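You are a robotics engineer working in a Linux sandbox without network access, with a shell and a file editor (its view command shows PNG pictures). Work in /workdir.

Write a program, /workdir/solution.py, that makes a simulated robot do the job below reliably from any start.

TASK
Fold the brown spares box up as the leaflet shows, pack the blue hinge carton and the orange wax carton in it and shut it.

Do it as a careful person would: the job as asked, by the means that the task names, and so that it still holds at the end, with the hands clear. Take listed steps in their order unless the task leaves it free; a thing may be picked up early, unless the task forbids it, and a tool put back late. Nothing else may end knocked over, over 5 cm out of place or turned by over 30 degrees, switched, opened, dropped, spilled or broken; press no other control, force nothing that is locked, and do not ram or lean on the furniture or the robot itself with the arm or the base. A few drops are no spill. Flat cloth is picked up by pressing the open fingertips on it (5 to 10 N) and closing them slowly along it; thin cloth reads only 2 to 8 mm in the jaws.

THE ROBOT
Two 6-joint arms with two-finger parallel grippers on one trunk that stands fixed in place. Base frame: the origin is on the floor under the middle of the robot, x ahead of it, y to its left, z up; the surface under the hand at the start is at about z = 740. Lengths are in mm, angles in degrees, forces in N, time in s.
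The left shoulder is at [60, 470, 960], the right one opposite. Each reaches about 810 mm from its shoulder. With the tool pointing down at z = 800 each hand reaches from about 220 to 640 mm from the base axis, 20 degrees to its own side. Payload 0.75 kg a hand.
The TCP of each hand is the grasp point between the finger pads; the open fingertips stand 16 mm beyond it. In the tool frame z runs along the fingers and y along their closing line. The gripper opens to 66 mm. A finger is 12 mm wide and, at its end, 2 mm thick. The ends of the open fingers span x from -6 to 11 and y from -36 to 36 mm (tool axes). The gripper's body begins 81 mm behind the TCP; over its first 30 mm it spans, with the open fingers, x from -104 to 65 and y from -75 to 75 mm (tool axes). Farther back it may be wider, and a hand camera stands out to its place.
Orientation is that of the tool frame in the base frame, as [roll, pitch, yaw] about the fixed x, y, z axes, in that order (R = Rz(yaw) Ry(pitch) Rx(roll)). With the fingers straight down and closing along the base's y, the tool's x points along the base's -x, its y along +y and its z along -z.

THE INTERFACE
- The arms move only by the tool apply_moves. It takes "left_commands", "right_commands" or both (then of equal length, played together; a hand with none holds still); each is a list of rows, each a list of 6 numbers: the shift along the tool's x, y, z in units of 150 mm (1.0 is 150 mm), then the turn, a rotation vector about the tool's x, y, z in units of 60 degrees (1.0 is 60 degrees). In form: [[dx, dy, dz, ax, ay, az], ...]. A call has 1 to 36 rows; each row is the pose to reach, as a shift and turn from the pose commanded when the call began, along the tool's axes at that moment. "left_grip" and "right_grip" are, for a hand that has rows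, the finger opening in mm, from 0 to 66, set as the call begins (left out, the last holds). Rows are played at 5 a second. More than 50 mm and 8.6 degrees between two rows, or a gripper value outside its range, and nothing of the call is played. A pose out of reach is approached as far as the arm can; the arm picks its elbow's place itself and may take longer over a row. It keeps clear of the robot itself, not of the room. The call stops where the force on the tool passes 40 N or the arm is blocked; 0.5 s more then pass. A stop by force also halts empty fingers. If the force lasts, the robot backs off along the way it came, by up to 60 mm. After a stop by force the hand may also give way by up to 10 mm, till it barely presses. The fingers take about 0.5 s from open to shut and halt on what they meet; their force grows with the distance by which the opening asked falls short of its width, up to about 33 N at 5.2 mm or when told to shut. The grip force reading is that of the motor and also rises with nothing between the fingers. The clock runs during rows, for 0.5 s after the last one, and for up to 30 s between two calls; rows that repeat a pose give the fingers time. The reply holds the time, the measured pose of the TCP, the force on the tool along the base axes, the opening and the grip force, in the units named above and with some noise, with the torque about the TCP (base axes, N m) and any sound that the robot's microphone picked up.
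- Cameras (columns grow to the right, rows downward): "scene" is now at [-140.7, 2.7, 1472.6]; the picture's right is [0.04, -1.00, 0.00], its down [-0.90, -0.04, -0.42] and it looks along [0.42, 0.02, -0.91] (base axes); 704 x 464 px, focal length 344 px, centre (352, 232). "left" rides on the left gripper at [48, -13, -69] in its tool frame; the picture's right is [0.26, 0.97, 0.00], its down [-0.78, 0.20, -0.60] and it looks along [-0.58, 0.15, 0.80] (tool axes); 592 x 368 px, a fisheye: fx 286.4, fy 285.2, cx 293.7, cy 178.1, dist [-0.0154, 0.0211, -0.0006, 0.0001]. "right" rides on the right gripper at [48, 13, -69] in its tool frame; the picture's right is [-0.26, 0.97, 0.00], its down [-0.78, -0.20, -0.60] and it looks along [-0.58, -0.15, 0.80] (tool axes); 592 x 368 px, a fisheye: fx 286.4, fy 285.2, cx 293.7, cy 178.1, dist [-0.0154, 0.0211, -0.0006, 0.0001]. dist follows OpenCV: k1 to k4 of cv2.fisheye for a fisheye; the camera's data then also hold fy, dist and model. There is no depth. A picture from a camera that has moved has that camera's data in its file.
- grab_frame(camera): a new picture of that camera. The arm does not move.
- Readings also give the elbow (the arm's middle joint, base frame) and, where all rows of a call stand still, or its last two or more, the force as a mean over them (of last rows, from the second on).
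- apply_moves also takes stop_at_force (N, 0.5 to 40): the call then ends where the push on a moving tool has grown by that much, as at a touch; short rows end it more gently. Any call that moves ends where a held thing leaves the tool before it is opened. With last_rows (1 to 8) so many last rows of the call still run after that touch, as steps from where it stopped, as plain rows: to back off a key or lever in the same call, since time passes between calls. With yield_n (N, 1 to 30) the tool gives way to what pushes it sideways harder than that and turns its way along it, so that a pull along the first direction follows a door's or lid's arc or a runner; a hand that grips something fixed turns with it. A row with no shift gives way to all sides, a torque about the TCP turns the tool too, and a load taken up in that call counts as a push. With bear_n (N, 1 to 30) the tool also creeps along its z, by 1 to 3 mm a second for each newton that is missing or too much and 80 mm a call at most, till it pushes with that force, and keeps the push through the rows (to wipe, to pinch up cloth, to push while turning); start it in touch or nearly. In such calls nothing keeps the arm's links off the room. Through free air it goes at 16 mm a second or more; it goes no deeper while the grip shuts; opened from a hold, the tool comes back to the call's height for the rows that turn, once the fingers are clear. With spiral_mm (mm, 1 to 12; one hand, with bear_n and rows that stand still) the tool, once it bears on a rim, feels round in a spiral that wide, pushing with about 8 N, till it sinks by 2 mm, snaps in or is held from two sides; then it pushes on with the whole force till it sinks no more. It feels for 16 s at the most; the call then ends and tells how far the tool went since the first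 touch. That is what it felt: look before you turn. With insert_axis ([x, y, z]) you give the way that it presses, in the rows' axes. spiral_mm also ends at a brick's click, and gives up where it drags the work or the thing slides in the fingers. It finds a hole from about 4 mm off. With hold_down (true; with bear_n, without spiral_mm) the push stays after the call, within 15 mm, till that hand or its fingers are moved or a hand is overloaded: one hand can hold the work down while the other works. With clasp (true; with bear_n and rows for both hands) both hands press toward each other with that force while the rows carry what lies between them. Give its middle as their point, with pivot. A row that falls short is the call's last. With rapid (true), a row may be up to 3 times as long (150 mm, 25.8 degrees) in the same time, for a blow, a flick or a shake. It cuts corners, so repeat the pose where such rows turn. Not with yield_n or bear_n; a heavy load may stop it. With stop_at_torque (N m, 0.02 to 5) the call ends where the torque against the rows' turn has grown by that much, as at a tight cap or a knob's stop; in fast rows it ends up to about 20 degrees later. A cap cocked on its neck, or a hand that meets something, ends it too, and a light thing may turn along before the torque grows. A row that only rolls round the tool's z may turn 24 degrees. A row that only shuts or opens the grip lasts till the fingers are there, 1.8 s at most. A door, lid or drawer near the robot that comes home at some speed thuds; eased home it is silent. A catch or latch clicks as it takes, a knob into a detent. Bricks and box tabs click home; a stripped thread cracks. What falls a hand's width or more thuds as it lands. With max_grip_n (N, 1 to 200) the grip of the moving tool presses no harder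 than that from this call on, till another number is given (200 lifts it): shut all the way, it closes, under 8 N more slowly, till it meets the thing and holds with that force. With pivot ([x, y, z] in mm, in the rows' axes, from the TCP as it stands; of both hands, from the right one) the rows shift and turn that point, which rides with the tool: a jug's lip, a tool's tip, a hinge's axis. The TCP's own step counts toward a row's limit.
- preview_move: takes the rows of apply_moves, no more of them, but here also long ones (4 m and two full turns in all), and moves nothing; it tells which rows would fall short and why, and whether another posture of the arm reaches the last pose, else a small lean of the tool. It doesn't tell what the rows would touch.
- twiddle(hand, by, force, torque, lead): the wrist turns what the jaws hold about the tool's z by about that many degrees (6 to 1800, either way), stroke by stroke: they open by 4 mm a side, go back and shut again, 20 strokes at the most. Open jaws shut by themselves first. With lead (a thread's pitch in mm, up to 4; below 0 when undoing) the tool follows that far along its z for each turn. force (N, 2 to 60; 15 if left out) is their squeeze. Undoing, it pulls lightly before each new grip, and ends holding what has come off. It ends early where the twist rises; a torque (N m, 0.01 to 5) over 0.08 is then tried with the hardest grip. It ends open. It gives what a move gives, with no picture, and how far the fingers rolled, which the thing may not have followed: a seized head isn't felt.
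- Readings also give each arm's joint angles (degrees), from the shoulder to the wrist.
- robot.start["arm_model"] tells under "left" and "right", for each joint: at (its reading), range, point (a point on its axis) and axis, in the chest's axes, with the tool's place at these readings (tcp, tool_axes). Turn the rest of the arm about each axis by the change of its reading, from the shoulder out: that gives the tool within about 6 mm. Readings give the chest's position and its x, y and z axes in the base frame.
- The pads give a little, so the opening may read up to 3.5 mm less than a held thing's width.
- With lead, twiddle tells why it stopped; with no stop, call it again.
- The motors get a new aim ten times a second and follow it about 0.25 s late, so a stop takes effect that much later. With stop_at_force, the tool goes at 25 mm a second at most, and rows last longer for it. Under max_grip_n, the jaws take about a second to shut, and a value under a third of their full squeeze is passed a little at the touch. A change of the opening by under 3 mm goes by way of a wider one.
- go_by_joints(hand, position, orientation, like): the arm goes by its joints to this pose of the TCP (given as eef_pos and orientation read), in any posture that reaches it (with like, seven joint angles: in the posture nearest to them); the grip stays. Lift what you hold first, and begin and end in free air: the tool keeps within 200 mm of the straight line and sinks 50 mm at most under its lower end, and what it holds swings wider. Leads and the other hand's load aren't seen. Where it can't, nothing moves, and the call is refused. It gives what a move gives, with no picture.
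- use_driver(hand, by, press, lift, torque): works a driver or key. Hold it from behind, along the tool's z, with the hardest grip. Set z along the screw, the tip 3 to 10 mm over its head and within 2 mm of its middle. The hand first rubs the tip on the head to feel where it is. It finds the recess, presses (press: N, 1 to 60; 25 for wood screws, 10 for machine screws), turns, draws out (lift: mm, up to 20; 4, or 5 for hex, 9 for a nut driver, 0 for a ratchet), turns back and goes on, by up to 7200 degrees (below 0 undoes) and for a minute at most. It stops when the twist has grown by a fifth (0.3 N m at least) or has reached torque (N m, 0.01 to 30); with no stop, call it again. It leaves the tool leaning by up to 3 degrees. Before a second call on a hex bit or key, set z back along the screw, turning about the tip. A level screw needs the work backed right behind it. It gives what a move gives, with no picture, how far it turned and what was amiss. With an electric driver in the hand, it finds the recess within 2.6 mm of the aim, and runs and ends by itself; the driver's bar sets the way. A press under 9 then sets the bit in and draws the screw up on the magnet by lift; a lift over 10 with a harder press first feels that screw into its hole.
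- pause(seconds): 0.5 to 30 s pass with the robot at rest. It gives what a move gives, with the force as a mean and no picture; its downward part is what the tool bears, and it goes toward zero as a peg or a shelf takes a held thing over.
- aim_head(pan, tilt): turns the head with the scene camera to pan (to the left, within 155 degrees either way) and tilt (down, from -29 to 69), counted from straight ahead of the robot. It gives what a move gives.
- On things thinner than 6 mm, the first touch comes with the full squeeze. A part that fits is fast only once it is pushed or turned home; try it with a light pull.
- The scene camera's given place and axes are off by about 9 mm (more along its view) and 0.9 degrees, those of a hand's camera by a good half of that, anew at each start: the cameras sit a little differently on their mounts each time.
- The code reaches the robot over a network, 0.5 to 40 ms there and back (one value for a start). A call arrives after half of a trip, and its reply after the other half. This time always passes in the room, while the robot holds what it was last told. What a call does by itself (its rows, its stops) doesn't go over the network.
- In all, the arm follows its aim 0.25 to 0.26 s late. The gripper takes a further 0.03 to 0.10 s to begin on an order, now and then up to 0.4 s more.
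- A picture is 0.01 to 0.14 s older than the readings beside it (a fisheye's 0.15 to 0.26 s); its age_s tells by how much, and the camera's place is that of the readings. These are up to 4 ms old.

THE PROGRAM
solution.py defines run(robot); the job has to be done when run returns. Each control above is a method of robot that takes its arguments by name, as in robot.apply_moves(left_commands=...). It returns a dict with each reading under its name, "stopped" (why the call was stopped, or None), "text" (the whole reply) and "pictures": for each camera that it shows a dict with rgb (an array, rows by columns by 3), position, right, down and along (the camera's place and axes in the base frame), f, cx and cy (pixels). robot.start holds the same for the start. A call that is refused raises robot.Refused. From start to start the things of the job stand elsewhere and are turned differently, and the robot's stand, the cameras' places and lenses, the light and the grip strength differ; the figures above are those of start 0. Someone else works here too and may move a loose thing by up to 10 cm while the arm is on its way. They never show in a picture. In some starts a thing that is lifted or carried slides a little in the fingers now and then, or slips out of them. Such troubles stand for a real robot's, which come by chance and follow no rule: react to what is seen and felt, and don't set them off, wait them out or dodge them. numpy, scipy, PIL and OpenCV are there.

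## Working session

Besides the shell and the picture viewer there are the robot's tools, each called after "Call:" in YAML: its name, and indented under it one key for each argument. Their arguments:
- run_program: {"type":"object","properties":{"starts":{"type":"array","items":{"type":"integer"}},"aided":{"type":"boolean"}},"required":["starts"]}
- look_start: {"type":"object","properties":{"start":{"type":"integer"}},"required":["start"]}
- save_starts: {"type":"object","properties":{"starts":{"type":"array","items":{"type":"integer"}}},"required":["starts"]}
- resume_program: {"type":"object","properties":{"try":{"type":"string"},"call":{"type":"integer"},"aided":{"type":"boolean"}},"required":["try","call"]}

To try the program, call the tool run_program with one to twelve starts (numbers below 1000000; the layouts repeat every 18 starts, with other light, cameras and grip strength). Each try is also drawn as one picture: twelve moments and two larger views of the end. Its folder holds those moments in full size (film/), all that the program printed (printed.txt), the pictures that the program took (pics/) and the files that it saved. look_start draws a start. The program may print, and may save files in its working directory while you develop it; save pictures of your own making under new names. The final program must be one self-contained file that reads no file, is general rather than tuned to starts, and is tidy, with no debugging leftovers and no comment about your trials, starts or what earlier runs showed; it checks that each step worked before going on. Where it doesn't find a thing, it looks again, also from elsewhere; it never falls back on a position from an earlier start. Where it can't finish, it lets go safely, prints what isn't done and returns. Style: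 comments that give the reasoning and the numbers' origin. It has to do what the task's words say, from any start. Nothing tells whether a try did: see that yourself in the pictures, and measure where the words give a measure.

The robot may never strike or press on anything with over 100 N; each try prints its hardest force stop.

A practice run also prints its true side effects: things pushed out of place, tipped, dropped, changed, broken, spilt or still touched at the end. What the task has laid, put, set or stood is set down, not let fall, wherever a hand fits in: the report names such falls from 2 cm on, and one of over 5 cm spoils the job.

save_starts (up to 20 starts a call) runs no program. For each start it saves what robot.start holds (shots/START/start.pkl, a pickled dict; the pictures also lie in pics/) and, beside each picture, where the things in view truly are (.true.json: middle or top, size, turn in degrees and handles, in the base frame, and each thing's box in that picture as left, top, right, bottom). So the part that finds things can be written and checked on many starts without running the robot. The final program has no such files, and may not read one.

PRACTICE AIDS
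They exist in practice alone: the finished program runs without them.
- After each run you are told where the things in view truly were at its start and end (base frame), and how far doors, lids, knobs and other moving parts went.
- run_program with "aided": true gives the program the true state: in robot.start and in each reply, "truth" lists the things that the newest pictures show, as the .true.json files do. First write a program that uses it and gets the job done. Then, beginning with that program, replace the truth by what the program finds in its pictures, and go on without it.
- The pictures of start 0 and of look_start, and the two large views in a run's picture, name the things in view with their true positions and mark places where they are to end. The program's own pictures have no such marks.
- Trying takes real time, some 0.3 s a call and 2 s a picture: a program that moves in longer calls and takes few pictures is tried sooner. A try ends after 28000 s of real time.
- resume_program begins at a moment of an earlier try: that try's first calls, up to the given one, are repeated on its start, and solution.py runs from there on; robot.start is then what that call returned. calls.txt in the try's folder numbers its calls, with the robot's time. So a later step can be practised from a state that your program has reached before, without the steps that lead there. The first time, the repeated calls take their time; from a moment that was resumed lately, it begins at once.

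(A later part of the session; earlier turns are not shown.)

Call:
run_program:
  starts: [57,58,59,62,63,64,65,66,67,68,69,74]

```text
start 57: the program ran to its end; ended at 1034 s after 558 calls; force stops 0; side effects: none; picture: runs/096_start57/film.png
truly, at the start (base frame, mm): brown spares box middle [304.0, 30.0, 741.0], turned -93.0 degrees; blue hinge carton middle [433.0, 365.0, 749.0], turned 136.0 degrees; brown spares box inside top [308.0, 30.0, 743.0], turned -93.0 degrees; orange wax carton middle [458.0, -264.0, 749.0], turned 51.0 degrees; brown spares box left back ear middle [408.0, 159.0, 741.0], turned to 0.0 degrees (shut 90.0, open 0.0); brown spares box left outer wall middle [312.0, 170.0, 741.0], turned to 0.0 degrees (shut 90.0, open 0.0); brown spares box left wall top middle [314.0, 205.0, 741.0], turned to 0.0 degrees (shut 90.0, open 0.0); brown spares box left inner wall middle [316.0, 239.0, 741.0], turned to 0.0 degrees (shut 90.0, open 0.0); brown spares box left lid wing middle [507.0, 139.0, 741.0], turned to 0.0 degrees (shut 90.0, open 0.0); brown spares box left front ear middle [215.0, 170.0, 741.0], turned to -0.0 degrees (shut 90.0, open 0.0); brown spares box back wall middle [402.0, 24.0, 741.0], turned to -0.0 degrees (shut 90.0, open 0.0); brown spares box right outer wall middle [296.0, -110.0, 741.0], turned to 0.0 degrees (shut 90.0, open 0.0); brown spares box right wall top middle [294.0, -144.0, 741.0], turned to 0.0 degrees (shut 90.0, open 0.0); brown spares box right front ear middle [199.0, -99.0, 741.0], turned to -0.0 degrees (shut 90.0, open 0.0); brown spares box lid middle [498.0, 19.0, 741.0], turned to -0.0 degrees (shut 90.0, open 0.0); brown spares box right inner wall middle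 [292.0, -179.0, 741.0], turned to 0.0 degrees (shut 90.0, open 0.0)
truly, at the end (base frame, mm): brown spares box left wall top middle [378.0, 113.0, 804.0], turned to 91.3 degrees (shut 90.0, open 0.0); brown spares box right wall top middle [379.0, -98.0, 804.0], turned to 91.1 degrees (shut 90.0, open 0.0); brown spares box left outer wall middle [378.0, 116.0, 773.0], turned to 89.6 degrees (shut 90.0, open 0.0); brown spares box right outer wall middle [379.0, -101.0, 773.0], turned to 89.6 degrees (shut 90.0, open 0.0); brown spares box left lid wing middle [377.0, 105.0, 779.0], turned to 89.1 degrees (shut 90.0, open 0.0); brown spares box left inner wall middle [378.0, 109.0, 773.0], turned to 88.1 degrees (shut 90.0, open 0.0); brown spares box right inner wall middle [379.0, -94.0, 773.0], turned to 88.2 degrees (shut 90.0, open 0.0); brown spares box lid middle [379.0, 8.0, 802.0], turned to 90.8 degrees (shut 90.0, open 0.0); brown spares box front wall middle [311.0, 7.0, 773.0], turned to 89.1 degrees (shut 90.0, open 0.0)
truly, parts that move: brown spares box left back ear turns from 90 (shut) to 0 (open) degrees: 0 at the start, -77.3 to 144.9 on the way, 89.6 at the end; brown spares box left outer wall turns from 90 (shut) to 0 (open) degrees: 0 at the start, -0.1 to 90.4 on the way, 89.6 at the end; brown spares box left wall top turns from 90 (shut) to 0 (open) degrees: 0 at the start, -0.8 to 92.7 on the way, 91.3 at the end; brown spares box left inner wall turns from 90 (shut) to 0 (open) degrees: 0 at the start, 0 to 109.9 on the way, 88.1 at the end; brown spares box left lid wing turns from 90 (shut) to 0 (open) degrees: 0 at the start, 0 to 167.3 on the way, 89.1 at the end; brown spares box left front ear turns from 90 (shut) to 0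 (open) degrees: -0 at the start, -59.5 to 147.1 on the way, 89.6 at the end; brown spares box back wall turns from 90 (shut) to 0 (open) degrees: -0 at the start, -0.3 to 161.9 on the way, 91.2 at the end; brown spares box right outer wall turns from 90 (shut) to 0 (open) degrees: 0 at the start, -2.1 to 90.4 on the way, 89.6 at the end
Trying to move the cartons aside: the orange wax carton is not in the jaws
The box is folded up, packed and shut.

start 58: the program ran to its end; ended at 1003 s after 529 calls; force stops 0; side effects: none; picture: runs/096_start58/film.png
truly, at the start (base frame, mm): brown spares box middle [323.0, -35.0, 741.0], turned -83.0 degrees; blue hinge carton middle [309.0, 369.0, 749.0], turned -119.0 degrees; brown spares box inside top [327.0, -35.0, 743.0], turned -83.0 degrees; orange wax carton middle [487.0, -360.0, 749.0], turned 146.0 degrees; brown spares box right wall top middle [343.0, -209.0, 741.0], turned to 0.0 degrees (shut 90.0, open 0.0); brown spares box right outer wall middle [339.0, -174.0, 741.0], turned to 0.0 degrees (shut 90.0, open 0.0); brown spares box right inner wall middle [347.0, -243.0, 741.0], turned to 0.0 degrees (shut 90.0, open 0.0); brown spares box right back ear middle [435.0, -158.0, 741.0], turned to 0.0 degrees (shut 90.0, open 0.0); brown spares box right front ear middle [243.0, -180.0, 741.0], turned to -0.0 degrees (shut 90.0, open 0.0); brown spares box left outer wall middle [307.0, 104.0, 741.0], turned to 0.0 degrees (shut 90.0, open 0.0); brown spares box left wall top middle [303.0, 138.0, 741.0], turned to 0.0 degrees (shut 90.0, open 0.0); brown spares box left inner wall middle [299.0, 173.0, 741.0], turned to 0.0 degrees (shut 90.0, open 0.0); brown spares box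 left front ear middle [211.0, 87.0, 741.0], turned to -0.0 degrees (shut 90.0, open 0.0); brown spares box right lid wing middle [532.0, -132.0, 741.0], turned to 0.0 degrees (shut 90.0, open 0.0); brown spares box back wall middle [421.0, -24.0, 741.0], turned to -0.0 degrees (shut 90.0, open 0.0); brown spares box left back ear middle [403.0, 110.0, 741.0], turned to 0.0 degrees (shut 90.0, open 0.0)
truly, at the end (base frame, mm): brown spares box left wall top middle [383.0, 102.0, 805.0], turned to 90.0 degrees (shut 90.0, open 0.0); brown spares box right wall top middle [380.0, -108.0, 804.0], turned to 92.2 degrees (shut 90.0, open 0.0); brown spares box left outer wall middle [383.0, 105.0, 773.0], turned to 89.6 degrees (shut 90.0, open 0.0); brown spares box left lid wing middle [382.0, 94.0, 779.0], turned to 89.1 degrees (shut 90.0, open 0.0); brown spares box right outer wall middle [380.0, -112.0, 773.0], turned to 89.6 degrees (shut 90.0, open 0.0); brown spares box left inner wall middle [383.0, 98.0, 773.0], turned to 89.4 degrees (shut 90.0, open 0.0); brown spares box right lid wing middle [379.0, -100.0, 779.0], turned to 89.9 degrees (shut 90.0, open 0.0); brown spares box right inner wall middle [380.0, -104.0, 773.0], turned to 87.2 degrees (shut 90.0, open 0.0); brown spares box lid middle [382.0, -3.0, 802.0], turned to 90.9 degrees (shut 90.0, open 0.0); brown spares box front wall middle [314.0, -2.0, 773.0], turned to 89.1 degrees (shut 90.0, open 0.0); spares box leaflet middle [763.0, -160.0, 873.0], turned -105.0 degrees
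truly, parts that move: brown spares box right wall top turns from 90 (shut) to 0 (open) degrees: 0 at the start, -0.8 to 99 on the way, 92.2 at the end; brown spares box right outer wall turns from 90 (shut) to 0 (open) degrees: 0 at the start, -2.1 to 90.4 on the way, 89.6 at the end; brown spares box right inner wall turns from 90 (shut) to 0 (open) degrees: 0 at the start, 0 to 110.1 on the way, 87.2 at the end; brown spares box right back ear turns from 90 (shut) to 0 (open) degrees: 0 at the start, -76.8 to 146.4 on the way, 89.6 at the end; brown spares box right front ear turns from 90 (shut) to 0 (open) degrees: -0 at the start, -58.8 to 146.5 on the way, 89.6 at the end; brown spares box left outer wall turns from 90 (shut) to 0 (open) degrees: 0 at the start, -0.3 to 90.4 on the way, 89.6 at the end; brown spares box left wall top turns from 90 (shut) to 0 (open) degrees: 0 at the start, -0.9 to 90 on the way, 90 at the end; brown spares box left inner wall turns from 90 (shut) to 0 (open) degrees: 0 at the start, 0 to 110 on the way, 89.4 at the end
The box is folded up, packed and shut.

start 59: the program ran to its end; ended at 1047 s after 553 calls; force stops 0; side effects: none; picture: runs/096_start59/film.png
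truly, at the start (base frame, mm): brown spares box middle [327.0, 47.0, 741.0], turned -65.0 degrees; blue hinge carton middle [432.0, 392.0, 749.0], turned -19.0 degrees; brown spares box inside top [331.0, 49.0, 743.0], turned -65.0 degrees; orange wax carton middle [424.0, -275.0, 749.0], turned 124.0 degrees; brown spares box left lid wing middle [453.0, 240.0, 741.0], turned to 0.0 degrees (shut 90.0, open 0.0); brown spares box left back ear middle [357.0, 210.0, 741.0], turned to 0.0 degrees (shut 90.0, open 0.0); brown spares box right front ear middle [298.0, -116.0, 741.0], turned to -0.0 degrees (shut 90.0, open 0.0); brown spares box right outer wall middle [387.0, -80.0, 741.0], turned to 0.0 degrees (shut 90.0, open 0.0); brown spares box right wall top middle [402.0, -111.0, 741.0], turned to 0.0 degrees (shut 90.0, open 0.0); brown spares box right inner wall middle [417.0, -142.0, 741.0], turned to 0.0 degrees (shut 90.0, open 0.0); brown spares box tuck flap middle [587.0, 170.0, 741.0], turned to -0.0 degrees (shut 90.0, open 0.0); brown spares box lid middle [503.0, 130.0, 741.0], turned to -0.0 degrees (shut 90.0, open 0.0); brown spares box front wall middle [239.0, 5.0, 741.0], turned to 0.0 degrees (shut 90.0, open 0.0); brown spares box right back ear middle [473.0, -33.0, 741.0], turned to 0.0 degrees (shut 90.0, open 0.0); brown spares box back wall middle [416.0, 89.0, 741.0], turned to -0.0 degrees (shut 90.0, open 0.0); brown spares box left wall top middle [253.0, 205.0, 741.0], turned to 0.0 degrees (shut 90.0, open 0.0)
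truly, at the end (base frame, mm): brown spares box left wall top middle [373.0, 109.0, 804.0], turned to 92.1 degrees (shut 90.0, open 0.0); brown spares box right wall top middle [376.0, -102.0, 804.0], turned to 91.2 degrees (shut 90.0, open 0.0); brown spares box left outer wall middle [373.0, 112.0, 773.0], turned to 89.6 degrees (shut 90.0, open 0.0); brown spares box left lid wing middle [373.0, 101.0, 779.0], turned to 89.1 degrees (shut 90.0, open 0.0); brown spares box left inner wall middle [373.0, 105.0, 773.0], turned to 87.2 degrees (shut 90.0, open 0.0); brown spares box right outer wall middle [376.0, -105.0, 773.0], turned to 89.6 degrees (shut 90.0, open 0.0); brown spares box right inner wall middle [376.0, -98.0, 773.0], turned to 88.1 degrees (shut 90.0, open 0.0); brown spares box right lid wing middle [375.0, -93.0, 779.0], turned to 91.7 degrees (shut 90.0, open 0.0); brown spares box lid middle [375.0, 3.0, 802.0], turned to 90.9 degrees (shut 90.0, open 0.0); brown spares box front wall middle [308.0, 3.0, 773.0], turned to 89.1 degrees (shut 90.0, open 0.0); brown spares box back wall middle [440.0, 4.0, 773.0], turned to 91.1 degrees (shut 90.0, open 0.0)
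truly, parts that move: brown spares box left lid wing turns from 90 (shut) to 0 (open) degrees: 0 at the start, 0 to 162.3 on the way, 89.1 at the end; brown spares box left back ear turns from 90 (shut) to 0 (open) degrees: 0 at the start, -69.4 to 145.4 on the way, 89.6 at the end; brown spares box right front ear turns from 90 (shut) to 0 (open) degrees: -0 at the start, -61 to 148.9 on the way, 89.6 at the end; brown spares box right outer wall turns from 90 (shut) to 0 (open) degrees: 0 at the start, -2.2 to 90.4 on the way, 89.6 at the end; brown spares box right wall top turns from 90 (shut) to 0 (open) degrees: 0 at the start, -0.7 to 99 on the way, 91.2 at the end; brown spares box right inner wall turns from 90 (shut) to 0 (open) degrees: 0 at the start, 0 to 109 on the way, 88.1 at the end; brown spares box tuck flap turns from 90 (shut) to 0 (open) degrees: -0 at the start, -0 to 115.5 on the way, 88.7 at the end; brown spares box lid turns from 90 (shut) to 0 (open) degrees: -0 at the start, -9.4 to 90.9 on the way, 90.9 at the end
The box is folded up, packed and shut.

start 62: the program ran to its end; ended at 1055 s after 568 calls; force stops 1, the hardest at 40 N; side effects: none; picture: runs/096_start62/film.png
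truly, at the start (base frame, mm): brown spares box middle [266.0, -7.0, 741.0], turned -99.0 degrees; blue hinge carton middle [310.0, 402.0, 749.0], turned 28.0 degrees; brown spares box inside top [270.0, -7.0, 743.0], turned -99.0 degrees; orange wax carton middle [461.0, -260.0, 749.0], turned -80.0 degrees; brown spares box left back ear middle [382.0, 112.0, 741.0], turned to 0.0 degrees (shut 90.0, open 0.0); brown spares box left wall top middle [293.0, 166.0, 741.0], turned to 0.0 degrees (shut 90.0, open 0.0); brown spares box left inner wall middle [298.0, 200.0, 741.0], turned to 0.0 degrees (shut 90.0, open 0.0); brown spares box left outer wall middle [288.0, 132.0, 741.0], turned to 0.0 degrees (shut 90.0, open 0.0); brown spares box right back ear middle [341.0, -155.0, 741.0], turned to 0.0 degrees (shut 90.0, open 0.0); brown spares box back wall middle [363.0, -22.0, 741.0], turned to -0.0 degrees (shut 90.0, open 0.0); brown spares box left lid wing middle [478.0, 83.0, 741.0], turned to 0.0 degrees (shut 90.0, open 0.0); brown spares box right outer wall middle [245.0, -145.0, 741.0], turned to 0.0 degrees (shut 90.0, open 0.0); brown spares box right lid wing middle [442.0, -156.0, 741.0], turned to 0.0 degrees (shut 90.0, open 0.0); brown spares box right wall top middle [239.0, -179.0, 741.0], turned to 0.0 degrees (shut 90.0, open 0.0); brown spares box lid middle [458.0, -36.0, 741.0], turned to -0.0 degrees (shut 90.0, open 0.0); brown spares box right inner wall middle [234.0, -213.0, 741.0], turned to 0.0 degrees (shut 90.0, open 0.0)
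truly, at the end (base frame, mm): brown spares box left wall top middle [367.0, 111.0, 804.0], turned to 91.8 degrees (shut 90.0, open 0.0); brown spares box right wall top middle [370.0, -100.0, 804.0], turned to 91.1 degrees (shut 90.0, open 0.0); brown spares box left outer wall middle [367.0, 114.0, 773.0], turned to 89.6 degrees (shut 90.0, open 0.0); brown spares box right outer wall middle [370.0, -103.0, 773.0], turned to 89.6 degrees (shut 90.0, open 0.0); brown spares box left inner wall middle [367.0, 107.0, 773.0], turned to 87.6 degrees (shut 90.0, open 0.0); brown spares box left lid wing middle [366.0, 101.0, 779.0], turned to 93.8 degrees (shut 90.0, open 0.0); brown spares box right lid wing middle [369.0, -92.0, 779.0], turned to 89.1 degrees (shut 90.0, open 0.0); brown spares box right inner wall middle [370.0, -96.0, 773.0], turned to 88.3 degrees (shut 90.0, open 0.0); brown spares box lid middle [368.0, 6.0, 802.0], turned to 90.8 degrees (shut 90.0, open 0.0); brown spares box front wall middle [301.0, 5.0, 773.0], turned to 89.1 degrees (shut 90.0, open 0.0)
truly, parts that move: brown spares box left back ear turns from 90 (shut) to 0 (open) degrees: 0 at the start, -40.9 to 142.7 on the way, 89.6 at the end; brown spares box left wall top turns from 90 (shut) to 0 (open) degrees: 0 at the start, -1.3 to 98.3 on the way, 91.8 at the end; brown spares box left inner wall turns from 90 (shut) to 0 (open) degrees: 0 at the start, 0 to 110.4 on the way, 87.6 at the end; brown spares box left outer wall turns from 90 (shut) to 0 (open) degrees: 0 at the start, -0.5 to 90.4 on the way, 89.6 at the end; brown spares box right back ear turns from 90 (shut) to 0 (open) degrees: 0 at the start, -72.5 to 144.6 on the way, 89.6 at the end; brown spares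 box back wall turns from 90 (shut) to 0 (open) degrees: -0 at the start, -0.2 to 160.4 on the way, 91.2 at the end; brown spares box left lid wing turns from 90 (shut) to 0 (open) degrees: 0 at the start, 0 to 166.9 on the way, 93.8 at the end; brown spares box right outer wall turns from 90 (shut) to 0 (open) degrees: 0 at the start, -2.4 to 90.4 on the way, 89.6 at the end
Trying to pack the blue hinge carton: the blue hinge carton has slid in the jaws
The box is folded up, packed and shut.

start 63: the program ran to its end; ended at 1086 s after 600 calls; force stops 0; side effects: none; picture: runs/096_start63/film.png
truly, at the start (base frame, mm): brown spares box middle [317.0, 32.0, 741.0], turned -120.0 degrees; blue hinge carton middle [416.0, 393.0, 749.0], turned 44.0 degrees; brown spares box inside top [321.0, 30.0, 743.0], turned -120.0 degrees; orange wax carton middle [350.0, -379.0, 749.0], turned 29.0 degrees; brown spares box left wall top middle [405.0, 183.0, 741.0], turned to 0.0 degrees (shut 90.0, open 0.0); brown spares box left outer wall middle [388.0, 153.0, 741.0], turned to 0.0 degrees (shut 90.0, open 0.0); brown spares box left inner wall middle [422.0, 213.0, 741.0], turned to 0.0 degrees (shut 90.0, open 0.0); brown spares box left front ear middle [301.0, 197.0, 741.0], turned to -0.0 degrees (shut 90.0, open 0.0); brown spares box right back ear middle [333.0, -134.0, 741.0], turned to 0.0 degrees (shut 90.0, open 0.0); brown spares box right outer wall middle [247.0, -89.0, 741.0], turned to 0.0 degrees (shut 90.0, open 0.0); brown spares box right wall top middle [230.0, -120.0, 741.0], turned to 0.0 degrees (shut 90.0, open 0.0); brown spares box left back ear middle [469.0, 100.0, 741.0], turned to 0.0 degrees (shut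 90.0, open 0.0); brown spares box right lid wing middle [426.0, -171.0, 741.0], turned to 0.0 degrees (shut 90.0, open 0.0); brown spares box right inner wall middle [212.0, -149.0, 741.0], turned to 0.0 degrees (shut 90.0, open 0.0); brown spares box back wall middle [402.0, -18.0, 741.0], turned to -0.0 degrees (shut 90.0, open 0.0); brown spares box front wall middle [233.0, 81.0, 741.0], turned to 0.0 degrees (shut 90.0, open 0.0)
truly, at the end (base frame, mm): brown spares box left wall top middle [374.0, 109.0, 805.0], turned to 90.0 degrees (shut 90.0, open 0.0); brown spares box right wall top middle [383.0, -101.0, 804.0], turned to 91.4 degrees (shut 90.0, open 0.0); brown spares box left outer wall middle [374.0, 112.0, 773.0], turned to 89.6 degrees (shut 90.0, open 0.0); brown spares box left lid wing middle [374.0, 101.0, 780.0], turned to 89.0 degrees (shut 90.0, open 0.0); brown spares box left inner wall middle [375.0, 105.0, 773.0], turned to 89.3 degrees (shut 90.0, open 0.0); brown spares box right outer wall middle [383.0, -104.0, 773.0], turned to 89.6 degrees (shut 90.0, open 0.0); brown spares box right lid wing middle [381.0, -92.0, 780.0], turned to 92.0 degrees (shut 90.0, open 0.0); brown spares box right inner wall middle [383.0, -97.0, 773.0], turned to 87.9 degrees (shut 90.0, open 0.0); brown spares box lid middle [379.0, 4.0, 803.0], turned to 89.8 degrees (shut 90.0, open 0.0); brown spares box tuck flap middle [315.0, 1.0, 774.0], turned to 89.9 degrees (shut 90.0, open 0.0); brown spares box front wall middle [312.0, 1.0, 773.0], turned to 89.1 degrees (shut 90.0, open 0.0)
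truly, parts that move: brown spares box left wall top turns from 90 (shut) to 0 (open) degrees: 0 at the start, -1 to 94.9 on the way, 90 at the end; brown spares box left outer wall turns from 90 (shut) to 0 (open) degrees: 0 at the start, -1.9 to 90.4 on the way, 89.6 at the end; brown spares box left inner wall turns from 90 (shut) to 0 (open) degrees: 0 at the start, 0 to 109.7 on the way, 89.3 at the end; brown spares box left front ear turns from 90 (shut) to 0 (open) degrees: -0 at the start, -62.6 to 146.9 on the way, 89.6 at the end; brown spares box right back ear turns from 90 (shut) to 0 (open) degrees: 0 at the start, -69.2 to 142.8 on the way, 89.6 at the end; brown spares box right outer wall turns from 90 (shut) to 0 (open) degrees: 0 at the start, -2.9 to 90.4 on the way, 89.6 at the end; brown spares box right wall top turns from 90 (shut) to 0 (open) degrees: 0 at the start, -0.8 to 98.7 on the way, 91.4 at the end; brown spares box left back ear turns from 90 (shut) to 0 (open) degrees: 0 at the start, -69.2 to 144.7 on the way, 89.6 at the end
Trying to move the cartons aside: stopped in row 16 (left hand): the held thing left the tool; the commanded pose is now the measured one
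Trying to pack the blue hinge carton: the blue hinge carton has slid in the jaws
The box is folded up, packed and shut.

start 64: the program ran to its end; ended at 1006 s after 531 calls; force stops 0; side effects: none; picture: runs/096_start64/film.png
truly, at the start (base frame, mm): brown spares box middle [300.0, 29.0, 741.0], turned -96.0 degrees; blue hinge carton middle [343.0, 354.0, 749.0], turned 82.0 degrees; brown spares box inside top [304.0, 28.0, 743.0], turned -96.0 degrees; orange wax carton middle [306.0, -318.0, 749.0], turned 164.0 degrees; brown spares box right back ear middle [381.0, -116.0, 741.0], turned to 0.0 degrees (shut 90.0, open 0.0); brown spares box right outer wall middle [284.0, -110.0, 741.0], turned to 0.0 degrees (shut 90.0, open 0.0); brown spares box right wall top middle [281.0, -145.0, 741.0], turned to 0.0 degrees (shut 90.0, open 0.0); brown spares box back wall middle [397.0, 18.0, 741.0], turned to -0.0 degrees (shut 90.0, open 0.0); brown spares box right inner wall middle [277.0, -179.0, 741.0], turned to 0.0 degrees (shut 90.0, open 0.0); brown spares box right lid wing middle [481.0, -113.0, 741.0], turned to 0.0 degrees (shut 90.0, open 0.0); brown spares box right front ear middle [189.0, -95.0, 741.0], turned to -0.0 degrees (shut 90.0, open 0.0); brown spares box lid middle [493.0, 7.0, 741.0], turned to -0.0 degrees (shut 90.0, open 0.0); brown spares box front wall middle [203.0, 39.0, 741.0], turned to 0.0 degrees (shut 90.0, open 0.0); brown spares box left outer wall middle [315.0, 168.0, 741.0], turned to 0.0 degrees (shut 90.0, open 0.0); brown spares box left wall top middle [319.0, 203.0, 741.0], turned to 0.0 degrees (shut 90.0, open 0.0); brown spares box left back ear middle [411.0, 152.0, 741.0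], turned to 0.0 degrees (shut 90.0, open 0.0)
truly, at the end (base frame, mm): brown spares box left wall top middle [372.0, 108.0, 804.0], turned to 93.0 degrees (shut 90.0, open 0.0); brown spares box right wall top middle [370.0, -102.0, 805.0], turned to 90.0 degrees (shut 90.0, open 0.0); brown spares box left outer wall middle [372.0, 112.0, 773.0], turned to 89.6 degrees (shut 90.0, open 0.0); brown spares box left lid wing middle [371.0, 101.0, 779.0], turned to 89.0 degrees (shut 90.0, open 0.0); brown spares box right outer wall middle [370.0, -105.0, 773.0], turned to 89.6 degrees (shut 90.0, open 0.0); brown spares box left inner wall middle [372.0, 105.0, 773.0], turned to 86.3 degrees (shut 90.0, open 0.0); brown spares box right inner wall middle [370.0, -98.0, 773.0], turned to 89.3 degrees (shut 90.0, open 0.0); brown spares box lid middle [371.0, 3.0, 802.0], turned to 90.8 degrees (shut 90.0, open 0.0); brown spares box front wall middle [304.0, 4.0, 773.0], turned to 89.1 degrees (shut 90.0, open 0.0)
truly, parts that move: brown spares box right back ear turns from 90 (shut) to 0 (open) degrees: 0 at the start, -71.1 to 142.8 on the way, 89.6 at the end; brown spares box right outer wall turns from 90 (shut) to 0 (open) degrees: 0 at the start, -2.1 to 90.4 on the way, 89.6 at the end; brown spares box right wall top turns from 90 (shut) to 0 (open) degrees: 0 at the start, -1.4 to 98.7 on the way, 90 at the end; brown spares box back wall turns from 90 (shut) to 0 (open) degrees: -0 at the start, -0.4 to 159.9 on the way, 91.2 at the end; brown spares box right inner wall turns from 90 (shut) to 0 (open) degrees: 0 at the start, 0 to 111 on the way, 89.3 at the end; brown spares box right lid wing turns from 90 (shut) to 0 (open) degrees: 0 at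 the start, -14.8 to 164.6 on the way, 89.1 at the end; brown spares box right front ear turns from 90 (shut) to 0 (open) degrees: -0 at the start, -63.6 to 146.7 on the way, 89.6 at the end; brown spares box lid turns from 90 (shut) to 0 (open) degrees: -0 at the start, -10.2 to 90.8 on the way, 90.8 at the end
The box is folded up, packed and shut.

start 65: the program ran to its end; ended at 1036 s after 550 calls; force stops 0; side effects: none; picture: runs/096_start65/film.png
truly, at the start (base frame, mm): brown spares box middle [358.0, 20.0, 741.0], turned -63.0 degrees; blue hinge carton middle [368.0, 291.0, 749.0], turned 166.0 degrees; brown spares box inside top [362.0, 22.0, 743.0], turned -63.0 degrees; orange wax carton middle [398.0, -280.0, 749.0], turned 38.0 degrees; brown spares box right front ear middle [334.0, -144.0, 741.0], turned to -0.0 degrees (shut 90.0, open 0.0); brown spares box right outer wall middle [422.0, -104.0, 741.0], turned to 0.0 degrees (shut 90.0, open 0.0); brown spares box front wall middle [271.0, -25.0, 741.0], turned to 0.0 degrees (shut 90.0, open 0.0); brown spares box right wall top middle [438.0, -135.0, 741.0], turned to 0.0 degrees (shut 90.0, open 0.0); brown spares box right inner wall middle [454.0, -166.0, 741.0], turned to 0.0 degrees (shut 90.0, open 0.0); brown spares box left back ear middle [382.0, 184.0, 741.0], turned to 0.0 degrees (shut 90.0, open 0.0); brown spares box left wall top middle [278.0, 175.0, 741.0], turned to 0.0 degrees (shut 90.0, open 0.0); brown spares box left outer wall middle [294.0, 144.0, 741.0], turned to 0.0 degrees (shut 90.0, open 0.0); brown spares box left inner wall middle [262.0, 206.0, 741.0], turned to 0.0 degrees (shut 90.0, open 0.0); brown spares box left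 lid wing middle [477.0, 217.0, 741.0], turned to 0.0 degrees (shut 90.0, open 0.0); brown spares box right back ear middle [506.0, -55.0, 741.0], turned to 0.0 degrees (shut 90.0, open 0.0); brown spares box back wall middle [445.0, 65.0, 741.0], turned to -0.0 degrees (shut 90.0, open 0.0)
truly, at the end (base frame, mm): brown spares box left wall top middle [370.0, 103.0, 804.0], turned to 94.1 degrees (shut 90.0, open 0.0); brown spares box right wall top middle [370.0, -107.0, 804.0], turned to 92.1 degrees (shut 90.0, open 0.0); brown spares box left outer wall middle [369.0, 107.0, 773.0], turned to 89.6 degrees (shut 90.0, open 0.0); brown spares box right outer wall middle [370.0, -110.0, 773.0], turned to 89.6 degrees (shut 90.0, open 0.0); brown spares box left lid wing middle [369.0, 95.0, 779.0], turned to 89.1 degrees (shut 90.0, open 0.0); brown spares box left inner wall middle [370.0, 99.0, 773.0], turned to 85.2 degrees (shut 90.0, open 0.0); brown spares box right lid wing middle [369.0, -99.0, 779.0], turned to 89.0 degrees (shut 90.0, open 0.0); brown spares box right inner wall middle [370.0, -103.0, 773.0], turned to 87.3 degrees (shut 90.0, open 0.0); brown spares box lid middle [370.0, -2.0, 802.0], turned to 90.8 degrees (shut 90.0, open 0.0); brown spares box front wall middle [303.0, -2.0, 773.0], turned to 89.1 degrees (shut 90.0, open 0.0)
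truly, parts that move: brown spares box right front ear turns from 90 (shut) to 0 (open) degrees: -0 at the start, -63.1 to 146.4 on the way, 89.6 at the end; brown spares box right outer wall turns from 90 (shut) to 0 (open) degrees: 0 at the start, -2.1 to 90.4 on the way, 89.6 at the end; brown spares box front wall turns from 90 (shut) to 0 (open) degrees: 0 at the start, -0.3 to 156.3 on the way, 89.1 at the end; brown spares box right wall top turns from 90 (shut) to 0 (open) degrees: 0 at the start, -0.7 to 98.9 on the way, 92.1 at the end; brown spares box right inner wall turns from 90 (shut) to 0 (open) degrees: 0 at the start, 0 to 110 on the way, 87.3 at the end; brown spares box left back ear turns from 90 (shut) to 0 (open) degrees: 0 at the start, -77.2 to 147.1 on the way, 89.6 at the end; brown spares box left wall top turns from 90 (shut) to 0 (open) degrees: 0 at the start, -1 to 98.8 on the way, 94.1 at the end; brown spares box left outer wall turns from 90 (shut) to 0 (open) degrees: 0 at the start, -0.4 to 90.4 on the way, 89.6 at the end
The box is folded up, packed and shut.

start 66: the program ran to its end; ended at 1019 s after 552 calls; force stops 0; side effects: none; picture: runs/096_start66/film.png
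truly, at the start (base frame, mm): brown spares box middle [341.0, 122.0, 741.0], turned -89.0 degrees; blue hinge carton middle [498.0, 336.0, 749.0], turned 79.0 degrees; brown spares box inside top [345.0, 122.0, 743.0], turned -89.0 degrees; orange wax carton middle [380.0, -221.0, 749.0], turned -162.0 degrees; brown spares box left outer wall middle [338.0, 262.0, 741.0], turned to 0.0 degrees (shut 90.0, open 0.0); brown spares box left wall top middle [337.0, 297.0, 741.0], turned to 0.0 degrees (shut 90.0, open 0.0); brown spares box left inner wall middle [336.0, 331.0, 741.0], turned to 0.0 degrees (shut 90.0, open 0.0); brown spares box left front ear middle [241.0, 255.0, 741.0], turned to -0.0 degrees (shut 90.0, open 0.0); brown spares box left back ear middle [434.0, 259.0, 741.0], turned to 0.0 degrees (shut 90.0, open 0.0); brown spares box right front ear middle [247.0, -15.0, 741.0], turned to -0.0 degrees (shut 90.0, open 0.0); brown spares box right wall top middle [345.0, -53.0, 741.0], turned to 0.0 degrees (shut 90.0, open 0.0); brown spares box right outer wall middle [344.0, -18.0, 741.0], turned to 0.0 degrees (shut 90.0, open 0.0); brown spares box right inner wall middle [346.0, -87.0, 741.0], turned to 0.0 degrees (shut 90.0, open 0.0); brown spares box front wall middle [243.0, 120.0, 741.0], turned to 0.0 degrees (shut 90.0, open 0.0); brown spares box back wall middle [439.0, 125.0, 741.0], turned to -0.0 degrees (shut 90.0, open 0.0); brown spares box left lid wing middle [534.0, 247.0, 741.0], turned to 0.0 degrees (shut 90.0, open 0.0)
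truly, at the end (base frame, mm): brown spares box left wall top middle [374.0, 112.0, 804.0], turned to 93.9 degrees (shut 90.0, open 0.0); brown spares box right wall top middle [377.0, -98.0, 805.0], turned to 89.4 degrees (shut 90.0, open 0.0); brown spares box left outer wall middle [374.0, 116.0, 773.0], turned to 89.6 degrees (shut 90.0, open 0.0); brown spares box right outer wall middle [378.0, -101.0, 773.0], turned to 89.6 degrees (shut 90.0, open 0.0); brown spares box left lid wing middle [374.0, 104.0, 779.0], turned to 89.1 degrees (shut 90.0, open 0.0); brown spares box left inner wall middle [374.0, 108.0, 773.0], turned to 85.4 degrees (shut 90.0, open 0.0); brown spares box right inner wall middle [377.0, -94.0, 774.0], turned to 89.9 degrees (shut 90.0, open 0.0); brown spares box lid middle [376.0, 7.0, 802.0], turned to 90.8 degrees (shut 90.0, open 0.0); brown spares box front wall middle [309.0, 6.0, 773.0], turned to 89.1 degrees (shut 90.0, open 0.0)
truly, parts that move: brown spares box left outer wall turns from 90 (shut) to 0 (open) degrees: 0 at the start, -3.3 to 90.4 on the way, 89.6 at the end; brown spares box left wall top turns from 90 (shut) to 0 (open) degrees: 0 at the start, -0.8 to 99 on the way, 93.9 at the end; brown spares box left inner wall turns from 90 (shut) to 0 (open) degrees: 0 at the start, 0 to 109 on the way, 85.4 at the end; brown spares box left front ear turns from 90 (shut) to 0 (open) degrees: -0 at the start, -64.6 to 147.5 on the way, 89.6 at the end; brown spares box left back ear turns from 90 (shut) to 0 (open) degrees: 0 at the start, -70.5 to 145.8 on the way, 89.6 at the end; brown spares box right front ear turns from 90 (shut) to 0 (open) degrees: -0 at the start, -64.6 to 148.4 on the way, 89.6 at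 the end; brown spares box right wall top turns from 90 (shut) to 0 (open) degrees: 0 at the start, -0.9 to 99 on the way, 89.4 at the end; brown spares box right outer wall turns from 90 (shut) to 0 (open) degrees: 0 at the start, -2.1 to 90.4 on the way, 89.6 at the end
The box is folded up, packed and shut.

start 67: the program ran to its end; ended at 1067 s after 576 calls; force stops 0; side effects: none; picture: runs/096_start67/film.png
truly, at the start (base frame, mm): brown spares box middle [324.0, 65.0, 741.0], turned -71.0 degrees; blue hinge carton middle [284.0, 465.0, 749.0], turned 26.0 degrees; brown spares box inside top [328.0, 67.0, 743.0], turned -71.0 degrees; orange wax carton middle [300.0, -294.0, 749.0], turned -122.0 degrees; brown spares box right outer wall middle [370.0, -67.0, 741.0], turned to 0.0 degrees (shut 90.0, open 0.0); brown spares box right wall top middle [381.0, -100.0, 741.0], turned to 0.0 degrees (shut 90.0, open 0.0); brown spares box right front ear middle [277.0, -94.0, 741.0], turned to -0.0 degrees (shut 90.0, open 0.0); brown spares box right inner wall middle [392.0, -132.0, 741.0], turned to 0.0 degrees (shut 90.0, open 0.0); brown spares box right back ear middle [460.0, -31.0, 741.0], turned to 0.0 degrees (shut 90.0, open 0.0); brown spares box front wall middle [232.0, 34.0, 741.0], turned to 0.0 degrees (shut 90.0, open 0.0); brown spares box back wall middle [417.0, 97.0, 741.0], turned to -0.0 degrees (shut 90.0, open 0.0); brown spares box left lid wing middle [471.0, 243.0, 741.0], turned to 0.0 degrees (shut 90.0, open 0.0); brown spares box left back ear middle [372.0, 224.0, 741.0], turned to 0.0 degrees (shut 90.0, open 0.0); brown spares box left inner wall middle [256.0, 263.0, 741.0], turned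 to 0.0 degrees (shut 90.0, open 0.0); brown spares box right lid wing middle [549.0, 15.0, 741.0], turned to 0.0 degrees (shut 90.0, open 0.0); brown spares box left wall top middle [268.0, 231.0, 741.0], turned to 0.0 degrees (shut 90.0, open 0.0)
truly, at the end (base frame, mm): brown spares box right wall top middle [374.0, -110.0, 804.0], turned to 91.6 degrees (shut 90.0, open 0.0); brown spares box left wall top middle [375.0, 101.0, 805.0], turned to 90.0 degrees (shut 90.0, open 0.0); brown spares box right outer wall middle [374.0, -113.0, 773.0], turned to 89.6 degrees (shut 90.0, open 0.0); brown spares box left outer wall middle [375.0, 104.0, 773.0], turned to 89.6 degrees (shut 90.0, open 0.0); brown spares box right lid wing middle [374.0, -102.0, 779.0], turned to 89.0 degrees (shut 90.0, open 0.0); brown spares box right inner wall middle [374.0, -106.0, 773.0], turned to 87.8 degrees (shut 90.0, open 0.0); brown spares box left lid wing middle [374.0, 92.0, 779.0], turned to 90.1 degrees (shut 90.0, open 0.0); brown spares box left inner wall middle [375.0, 97.0, 773.0], turned to 89.3 degrees (shut 90.0, open 0.0); brown spares box lid middle [375.0, -5.0, 802.0], turned to 90.9 degrees (shut 90.0, open 0.0); brown spares box front wall middle [307.0, -4.0, 773.0], turned to 89.1 degrees (shut 90.0, open 0.0); brown spares box back wall middle [440.0, -5.0, 773.0], turned to 91.2 degrees (shut 90.0, open 0.0)
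truly, parts that move: brown spares box right outer wall turns from 90 (shut) to 0 (open) degrees: 0 at the start, -2 to 90.4 on the way, 89.6 at the end; brown spares box right wall top turns from 90 (shut) to 0 (open) degrees: 0 at the start, -0.7 to 94.4 on the way, 91.6 at the end; brown spares box right front ear turns from 90 (shut) to 0 (open) degrees: -0 at the start, -63.6 to 147 on the way, 89.6 at the end; brown spares box right inner wall turns from 90 (shut) to 0 (open) degrees: 0 at the start, 0 to 109.8 on the way, 87.8 at the end; brown spares box right back ear turns from 90 (shut) to 0 (open) degrees: 0 at the start, -76.6 to 146.6 on the way, 89.6 at the end; brown spares box front wall turns from 90 (shut) to 0 (open) degrees: 0 at the start, -0.9 to 156.5 on the way, 89.1 at the end; brown spares box back wall turns from 90 (shut) to 0 (open) degrees: -0 at the start, -0.4 to 161.7 on the way, 91.2 at the end; brown spares box left lid wing turns from 90 (shut) to 0 (open) degrees: 0 at the start, -0.1 to 165.7 on the way, 90.1 at the end
Trying to pack the orange wax carton: the orange wax carton has slid in the jaws
The box is folded up, packed and shut.

start 68: the program ran to its end; ended at 1131 s after 606 calls; force stops 0; side effects: none; picture: runs/096_start68/film.png
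truly, at the start (base frame, mm): brown spares box middle [295.0, 38.0, 741.0], turned -115.0 degrees; blue hinge carton middle [473.0, 330.0, 749.0], turned 97.0 degrees; brown spares box inside top [299.0, 36.0, 743.0], turned -115.0 degrees; orange wax carton middle [275.0, -303.0, 749.0], turned -147.0 degrees; brown spares box right back ear middle [326.0, -125.0, 741.0], turned to 0.0 degrees (shut 90.0, open 0.0); brown spares box right outer wall middle [236.0, -89.0, 741.0], turned to 0.0 degrees (shut 90.0, open 0.0); brown spares box right lid wing middle [422.0, -154.0, 741.0], turned to 0.0 degrees (shut 90.0, open 0.0); brown spares box right wall top middle [222.0, -121.0, 741.0], turned to 0.0 degrees (shut 90.0, open 0.0); brown spares box right inner wall middle [207.0, -152.0, 741.0], turned to 0.0 degrees (shut 90.0, open 0.0); brown spares box back wall middle [384.0, -4.0, 741.0], turned to -0.0 degrees (shut 90.0, open 0.0); brown spares box left outer wall middle [354.0, 165.0, 741.0], turned to 0.0 degrees (shut 90.0, open 0.0); brown spares box left front ear middle [264.0, 201.0, 741.0], turned to -0.0 degrees (shut 90.0, open 0.0); brown spares box left wall top middle [368.0, 196.0, 741.0], turned to 0.0 degrees (shut 90.0, open 0.0); brown spares box left inner wall middle [383.0, 227.0, 741.0], turned to 0.0 degrees (shut 90.0, open 0.0); brown spares box lid middle [472.0, -44.0, 741.0], turned to -0.0 degrees (shut 90.0, open 0.0); brown spares box right front ear middle [151.0, -44.0, 741.0], turned to -0.0 degrees (shut 90.0, open 0.0)
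truly, at the end (base frame, mm): brown spares box left wall top middle [380.0, 102.0, 804.0], turned to 90.8 degrees (shut 90.0, open 0.0); brown spares box right wall top middle [373.0, -108.0, 804.0], turned to 92.2 degrees (shut 90.0, open 0.0); brown spares box left outer wall middle [380.0, 105.0, 773.0], turned to 89.6 degrees (shut 90.0, open 0.0); brown spares box right outer wall middle [373.0, -112.0, 773.0], turned to 89.6 degrees (shut 90.0, open 0.0); brown spares box left lid wing middle [379.0, 94.0, 779.0], turned to 89.1 degrees (shut 90.0, open 0.0); brown spares box left inner wall middle [380.0, 98.0, 773.0], turned to 88.5 degrees (shut 90.0, open 0.0); brown spares box right lid wing middle [373.0, -100.0, 779.0], turned to 90.0 degrees (shut 90.0, open 0.0); brown spares box right inner wall middle [374.0, -105.0, 773.0], turned to 87.2 degrees (shut 90.0, open 0.0); brown spares box lid middle [377.0, -3.0, 802.0], turned to 90.8 degrees (shut 90.0, open 0.0); brown spares box front wall middle [310.0, -1.0, 773.0], turned to 89.1 degrees (shut 90.0, open 0.0)
truly, parts that move: brown spares box right back ear turns from 90 (shut) to 0 (open) degrees: 0 at the start, -63.1 to 145.1 on the way, 89.6 at the end; brown spares box right outer wall turns from 90 (shut) to 0 (open) degrees: 0 at the start, -1 to 90.4 on the way, 89.6 at the end; brown spares box right lid wing turns from 90 (shut) to 0 (open) degrees: 0 at the start, -15.8 to 161.5 on the way, 90 at the end; brown spares box right wall top turns from 90 (shut) to 0 (open) degrees: 0 at the start, -0.6 to 98.7 on the way, 92.2 at the end; brown spares box right inner wall turns from 90 (shut) to 0 (open) degrees: 0 at the start, 0 to 109.5 on the way, 87.2 at the end; brown spares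 box back wall turns from 90 (shut) to 0 (open) degrees: -0 at the start, -0 to 157.4 on the way, 91.2 at the end; brown spares box left outer wall turns from 90 (shut) to 0 (open) degrees: 0 at the start, -4.7 to 90.4 on the way, 89.6 at the end; brown spares box left front ear turns from 90 (shut) to 0 (open) degrees: -0 at the start, -60.4 to 147.5 on the way, 89.6 at the end
Trying to fold the left wing: the left wing fold stands at only 21 degrees
Trying to fold the left wing: the left wing fold stands at only 26 degrees
The box is folded up, packed and shut.

start 69: the program ran to its end; ended at 1050 s after 565 calls; force stops 0; side effects: none; picture: runs/096_start69/film.png
truly, at the start (base frame, mm): brown spares box middle [292.0, 29.0, 741.0], turned -96.0 degrees; blue hinge carton middle [303.0, 360.0, 749.0], turned -152.0 degrees; brown spares box inside top [296.0, 29.0, 743.0], turned -96.0 degrees; orange wax carton middle [298.0, -305.0, 749.0], turned -57.0 degrees; brown spares box left outer wall middle [308.0, 169.0, 741.0], turned to 0.0 degrees (shut 90.0, open 0.0); brown spares box left wall top middle [312.0, 203.0, 741.0], turned to 0.0 degrees (shut 90.0, open 0.0); brown spares box right outer wall middle [277.0, -110.0, 741.0], turned to 0.0 degrees (shut 90.0, open 0.0); brown spares box right wall top middle [273.0, -144.0, 741.0], turned to 0.0 degrees (shut 90.0, open 0.0); brown spares box left inner wall middle [315.0, 237.0, 741.0], turned to 0.0 degrees (shut 90.0, open 0.0); brown spares box right inner wall middle [269.0, -179.0, 741.0], turned to 0.0 degrees (shut 90.0, open 0.0); brown spares box right front ear middle [181.0, -94.0, 741.0], turned to -0.0 degrees (shut 90.0, open 0.0); brown spares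 box left front ear middle [211.0, 174.0, 741.0], turned to -0.0 degrees (shut 90.0, open 0.0); brown spares box left back ear middle [403.0, 153.0, 741.0], turned to 0.0 degrees (shut 90.0, open 0.0); brown spares box right back ear middle [373.0, -115.0, 741.0], turned to 0.0 degrees (shut 90.0, open 0.0); brown spares box front wall middle [195.0, 40.0, 741.0], turned to 0.0 degrees (shut 90.0, open 0.0); brown spares box back wall middle [390.0, 18.0, 741.0], turned to -0.0 degrees (shut 90.0, open 0.0)
truly, at the end (base frame, mm): brown spares box left wall top middle [377.0, 108.0, 804.0], turned to 90.9 degrees (shut 90.0, open 0.0); brown spares box right wall top middle [381.0, -103.0, 804.0], turned to 91.3 degrees (shut 90.0, open 0.0); brown spares box left outer wall middle [377.0, 111.0, 773.0], turned to 89.6 degrees (shut 90.0, open 0.0); brown spares box left lid wing middle [377.0, 100.0, 779.0], turned to 89.1 degrees (shut 90.0, open 0.0); brown spares box left inner wall middle [377.0, 104.0, 773.0], turned to 88.4 degrees (shut 90.0, open 0.0); brown spares box right outer wall middle [381.0, -106.0, 773.0], turned to 89.6 degrees (shut 90.0, open 0.0); brown spares box right inner wall middle [381.0, -99.0, 773.0], turned to 88.0 degrees (shut 90.0, open 0.0); brown spares box right lid wing middle [380.0, -94.0, 779.0], turned to 90.4 degrees (shut 90.0, open 0.0); brown spares box lid middle [379.0, 2.0, 802.0], turned to 90.8 degrees (shut 90.0, open 0.0); brown spares box front wall middle [312.0, 1.0, 773.0], turned to 89.1 degrees (shut 90.0, open 0.0)
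truly, parts that move: brown spares box left outer wall turns from 90 (shut) to 0 (open) degrees: 0 at the start, -0.5 to 90.4 on the way, 89.6 at the end; brown spares box left wall top turns from 90 (shut) to 0 (open) degrees: 0 at the start, -0.8 to 97.8 on the way, 90.9 at the end; brown spares box right outer wall turns from 90 (shut) to 0 (open) degrees: 0 at the start, -2.1 to 90.4 on the way, 89.6 at the end; brown spares box right wall top turns from 90 (shut) to 0 (open) degrees: 0 at the start, -0.5 to 98.2 on the way, 91.3 at the end; brown spares box left inner wall turns from 90 (shut) to 0 (open) degrees: 0 at the start, 0 to 109.5 on the way, 88.4 at the end; brown spares box right inner wall turns from 90 (shut) to 0 (open) degrees: 0 at the start, 0 to 109.2 on the way, 88 at the end; brown spares box right front ear turns from 90 (shut) to 0 (open) degrees: -0 at the start, -65 to 145.5 on the way, 89.6 at the end; brown spares box left front ear turns from 90 (shut) to 0 (open) degrees: -0 at the start, -65 to 147.5 on the way, 89.6 at the end
Trying to move the cartons aside: the orange wax carton is not in the jaws
The box is folded up, packed and shut.

start 74: the program ran to its end; ended at 986 s after 515 calls; force stops 0; side effects: none; picture: runs/096_start74/film.png
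truly, at the start (base frame, mm): brown spares box middle [301.0, -116.0, 741.0], turned -73.0 degrees; blue hinge carton middle [240.0, 282.0, 749.0], turned -167.0 degrees; brown spares box inside top [305.0, -115.0, 743.0], turned -73.0 degrees; orange wax carton middle [247.0, -415.0, 749.0], turned 42.0 degrees; brown spares box right inner wall middle [363.0, -316.0, 741.0], turned to 0.0 degrees (shut 90.0, open 0.0); brown spares box right wall top middle [353.0, -283.0, 741.0], turned to 0.0 degrees (shut 90.0, open 0.0); brown spares box right outer wall middle [342.0, -250.0, 741.0], turned to 0.0 degrees (shut 90.0, open 0.0); brown spares box right back ear middle [433.0, -216.0, 741.0], turned to 0.0 degrees (shut 90.0, open 0.0); brown spares box left back ear middle [354.0, 41.0, 741.0], turned to 0.0 degrees (shut 90.0, open 0.0); brown spares box right front ear middle [248.0, -273.0, 741.0], turned to -0.0 degrees (shut 90.0, open 0.0); brown spares box left outer wall middle [260.0, 18.0, 741.0], turned to 0.0 degrees (shut 90.0, open 0.0); brown spares box left lid wing middle [453.0, 57.0, 741.0], turned to 0.0 degrees (shut 90.0, open 0.0); brown spares box left wall top middle [249.0, 51.0, 741.0], turned to 0.0 degrees (shut 90.0, open 0.0); brown spares box left inner wall middle [239.0, 84.0, 741.0], turned to 0.0 degrees (shut 90.0, open 0.0); brown spares box back wall middle [395.0, -87.0, 741.0], turned to -0.0 degrees (shut 90.0, open 0.0); brown spares box right lid wing middle [524.0, -173.0, 741.0], turned to 0.0 degrees (shut 90.0, open 0.0)
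truly, at the end (base frame, mm): brown spares box left wall top middle [382.0, 105.0, 804.0], turned to 93.6 degrees (shut 90.0, open 0.0); brown spares box right wall top middle [382.0, -105.0, 804.0], turned to 92.6 degrees (shut 90.0, open 0.0); brown spares box left outer wall middle [382.0, 108.0, 773.0], turned to 89.6 degrees (shut 90.0, open 0.0); brown spares box right outer wall middle [382.0, -109.0, 773.0], turned to 89.6 degrees (shut 90.0, open 0.0); brown spares box left lid wing middle [381.0, 97.0, 779.0], turned to 89.0 degrees (shut 90.0, open 0.0); brown spares box left inner wall middle [382.0, 101.0, 773.0], turned to 85.8 degrees (shut 90.0, open 0.0); brown spares box right lid wing middle [382.0, -97.0, 779.0], turned to 89.0 degrees (shut 90.0, open 0.0); brown spares box right inner wall middle [382.0, -101.0, 773.0], turned to 86.7 degrees (shut 90.0, open 0.0); brown spares box lid middle [382.0, 0.0, 802.0], turned to 90.8 degrees (shut 90.0, open 0.0); brown spares box front wall middle [315.0, 0.0, 773.0], turned to 89.1 degrees (shut 90.0, open 0.0)
truly, parts that move: brown spares box right inner wall turns from 90 (shut) to 0 (open) degrees: 0 at the start, 0 to 109.1 on the way, 86.7 at the end; brown spares box right wall top turns from 90 (shut) to 0 (open) degrees: 0 at the start, -0.7 to 98.8 on the way, 92.6 at the end; brown spares box right outer wall turns from 90 (shut) to 0 (open) degrees: 0 at the start, -2 to 90.4 on the way, 89.6 at the end; brown spares box right back ear turns from 90 (shut) to 0 (open) degrees: 0 at the start, -76.1 to 145.4 on the way, 89.6 at the end; brown spares box left back ear turns from 90 (shut) to 0 (open) degrees: 0 at the start, -76.1 to 146.6 on the way, 89.6 at the end; brown spares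 box right front ear turns from 90 (shut) to 0 (open) degrees: -0 at the start, -62.8 to 146.5 on the way, 89.6 at the end; brown spares box left outer wall turns from 90 (shut) to 0 (open) degrees: 0 at the start, -0.3 to 90.4 on the way, 89.6 at the end; brown spares box left lid wing turns from 90 (shut) to 0 (open) degrees: 0 at the start, 0 to 162.2 on the way, 89 at the end
The box is folded up, packed and shut.
```

```bash
cd /workdir && cat > ends.py <<'EOF'
import glob,sys,numpy as np,cv2
rows=[]
for d in sorted(glob.glob(f'runs/{sys.argv[1]}_*')):
    best=None
    for f in sorted(glob.glob(d+'/pics/*_scene.png'))[-22:]:
        im=cv2.imread(f); c=im[165:270,300:410].astype(float)+5
        if ((np.log(c[...,2])*1.1-np.log(c[...,1]))>1.35).sum()>150 and best is None: best=im
    last=cv2.imread(sorted(glob.glob(d+'/film/*.png'))[-1])
    hand=cv2.imread(sorted(glob.glob(d+'/pics/*_right.png'))[-1])
    k=last.shape[1]/704
    t=[cv2.resize(x,(210,210),interpolation=cv2.INTER_CUBIC) for x in ((best if best is not None else last*0)[110:280,270:440],last[int(140*k):int(310*k),int(270*k):int(440*k)],hand[20:250,200:430])]
    r=np.clip(np.hstack(t)*1.5,0,255).astype(np.uint8); cv2.putText(r,d.split('start')[1],(4,22),0,.8,(255,255,255),2); rows.append(r)
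while len(rows)%2: rows.append(rows[0]*0)
cv2.imwrite('v/ends.png',np.vstack([np.hstack(rows[i:i+2]) for i in range(0,len(rows),2)]))
EOF
python3 ends.py 096
```

```text
(no output)
```

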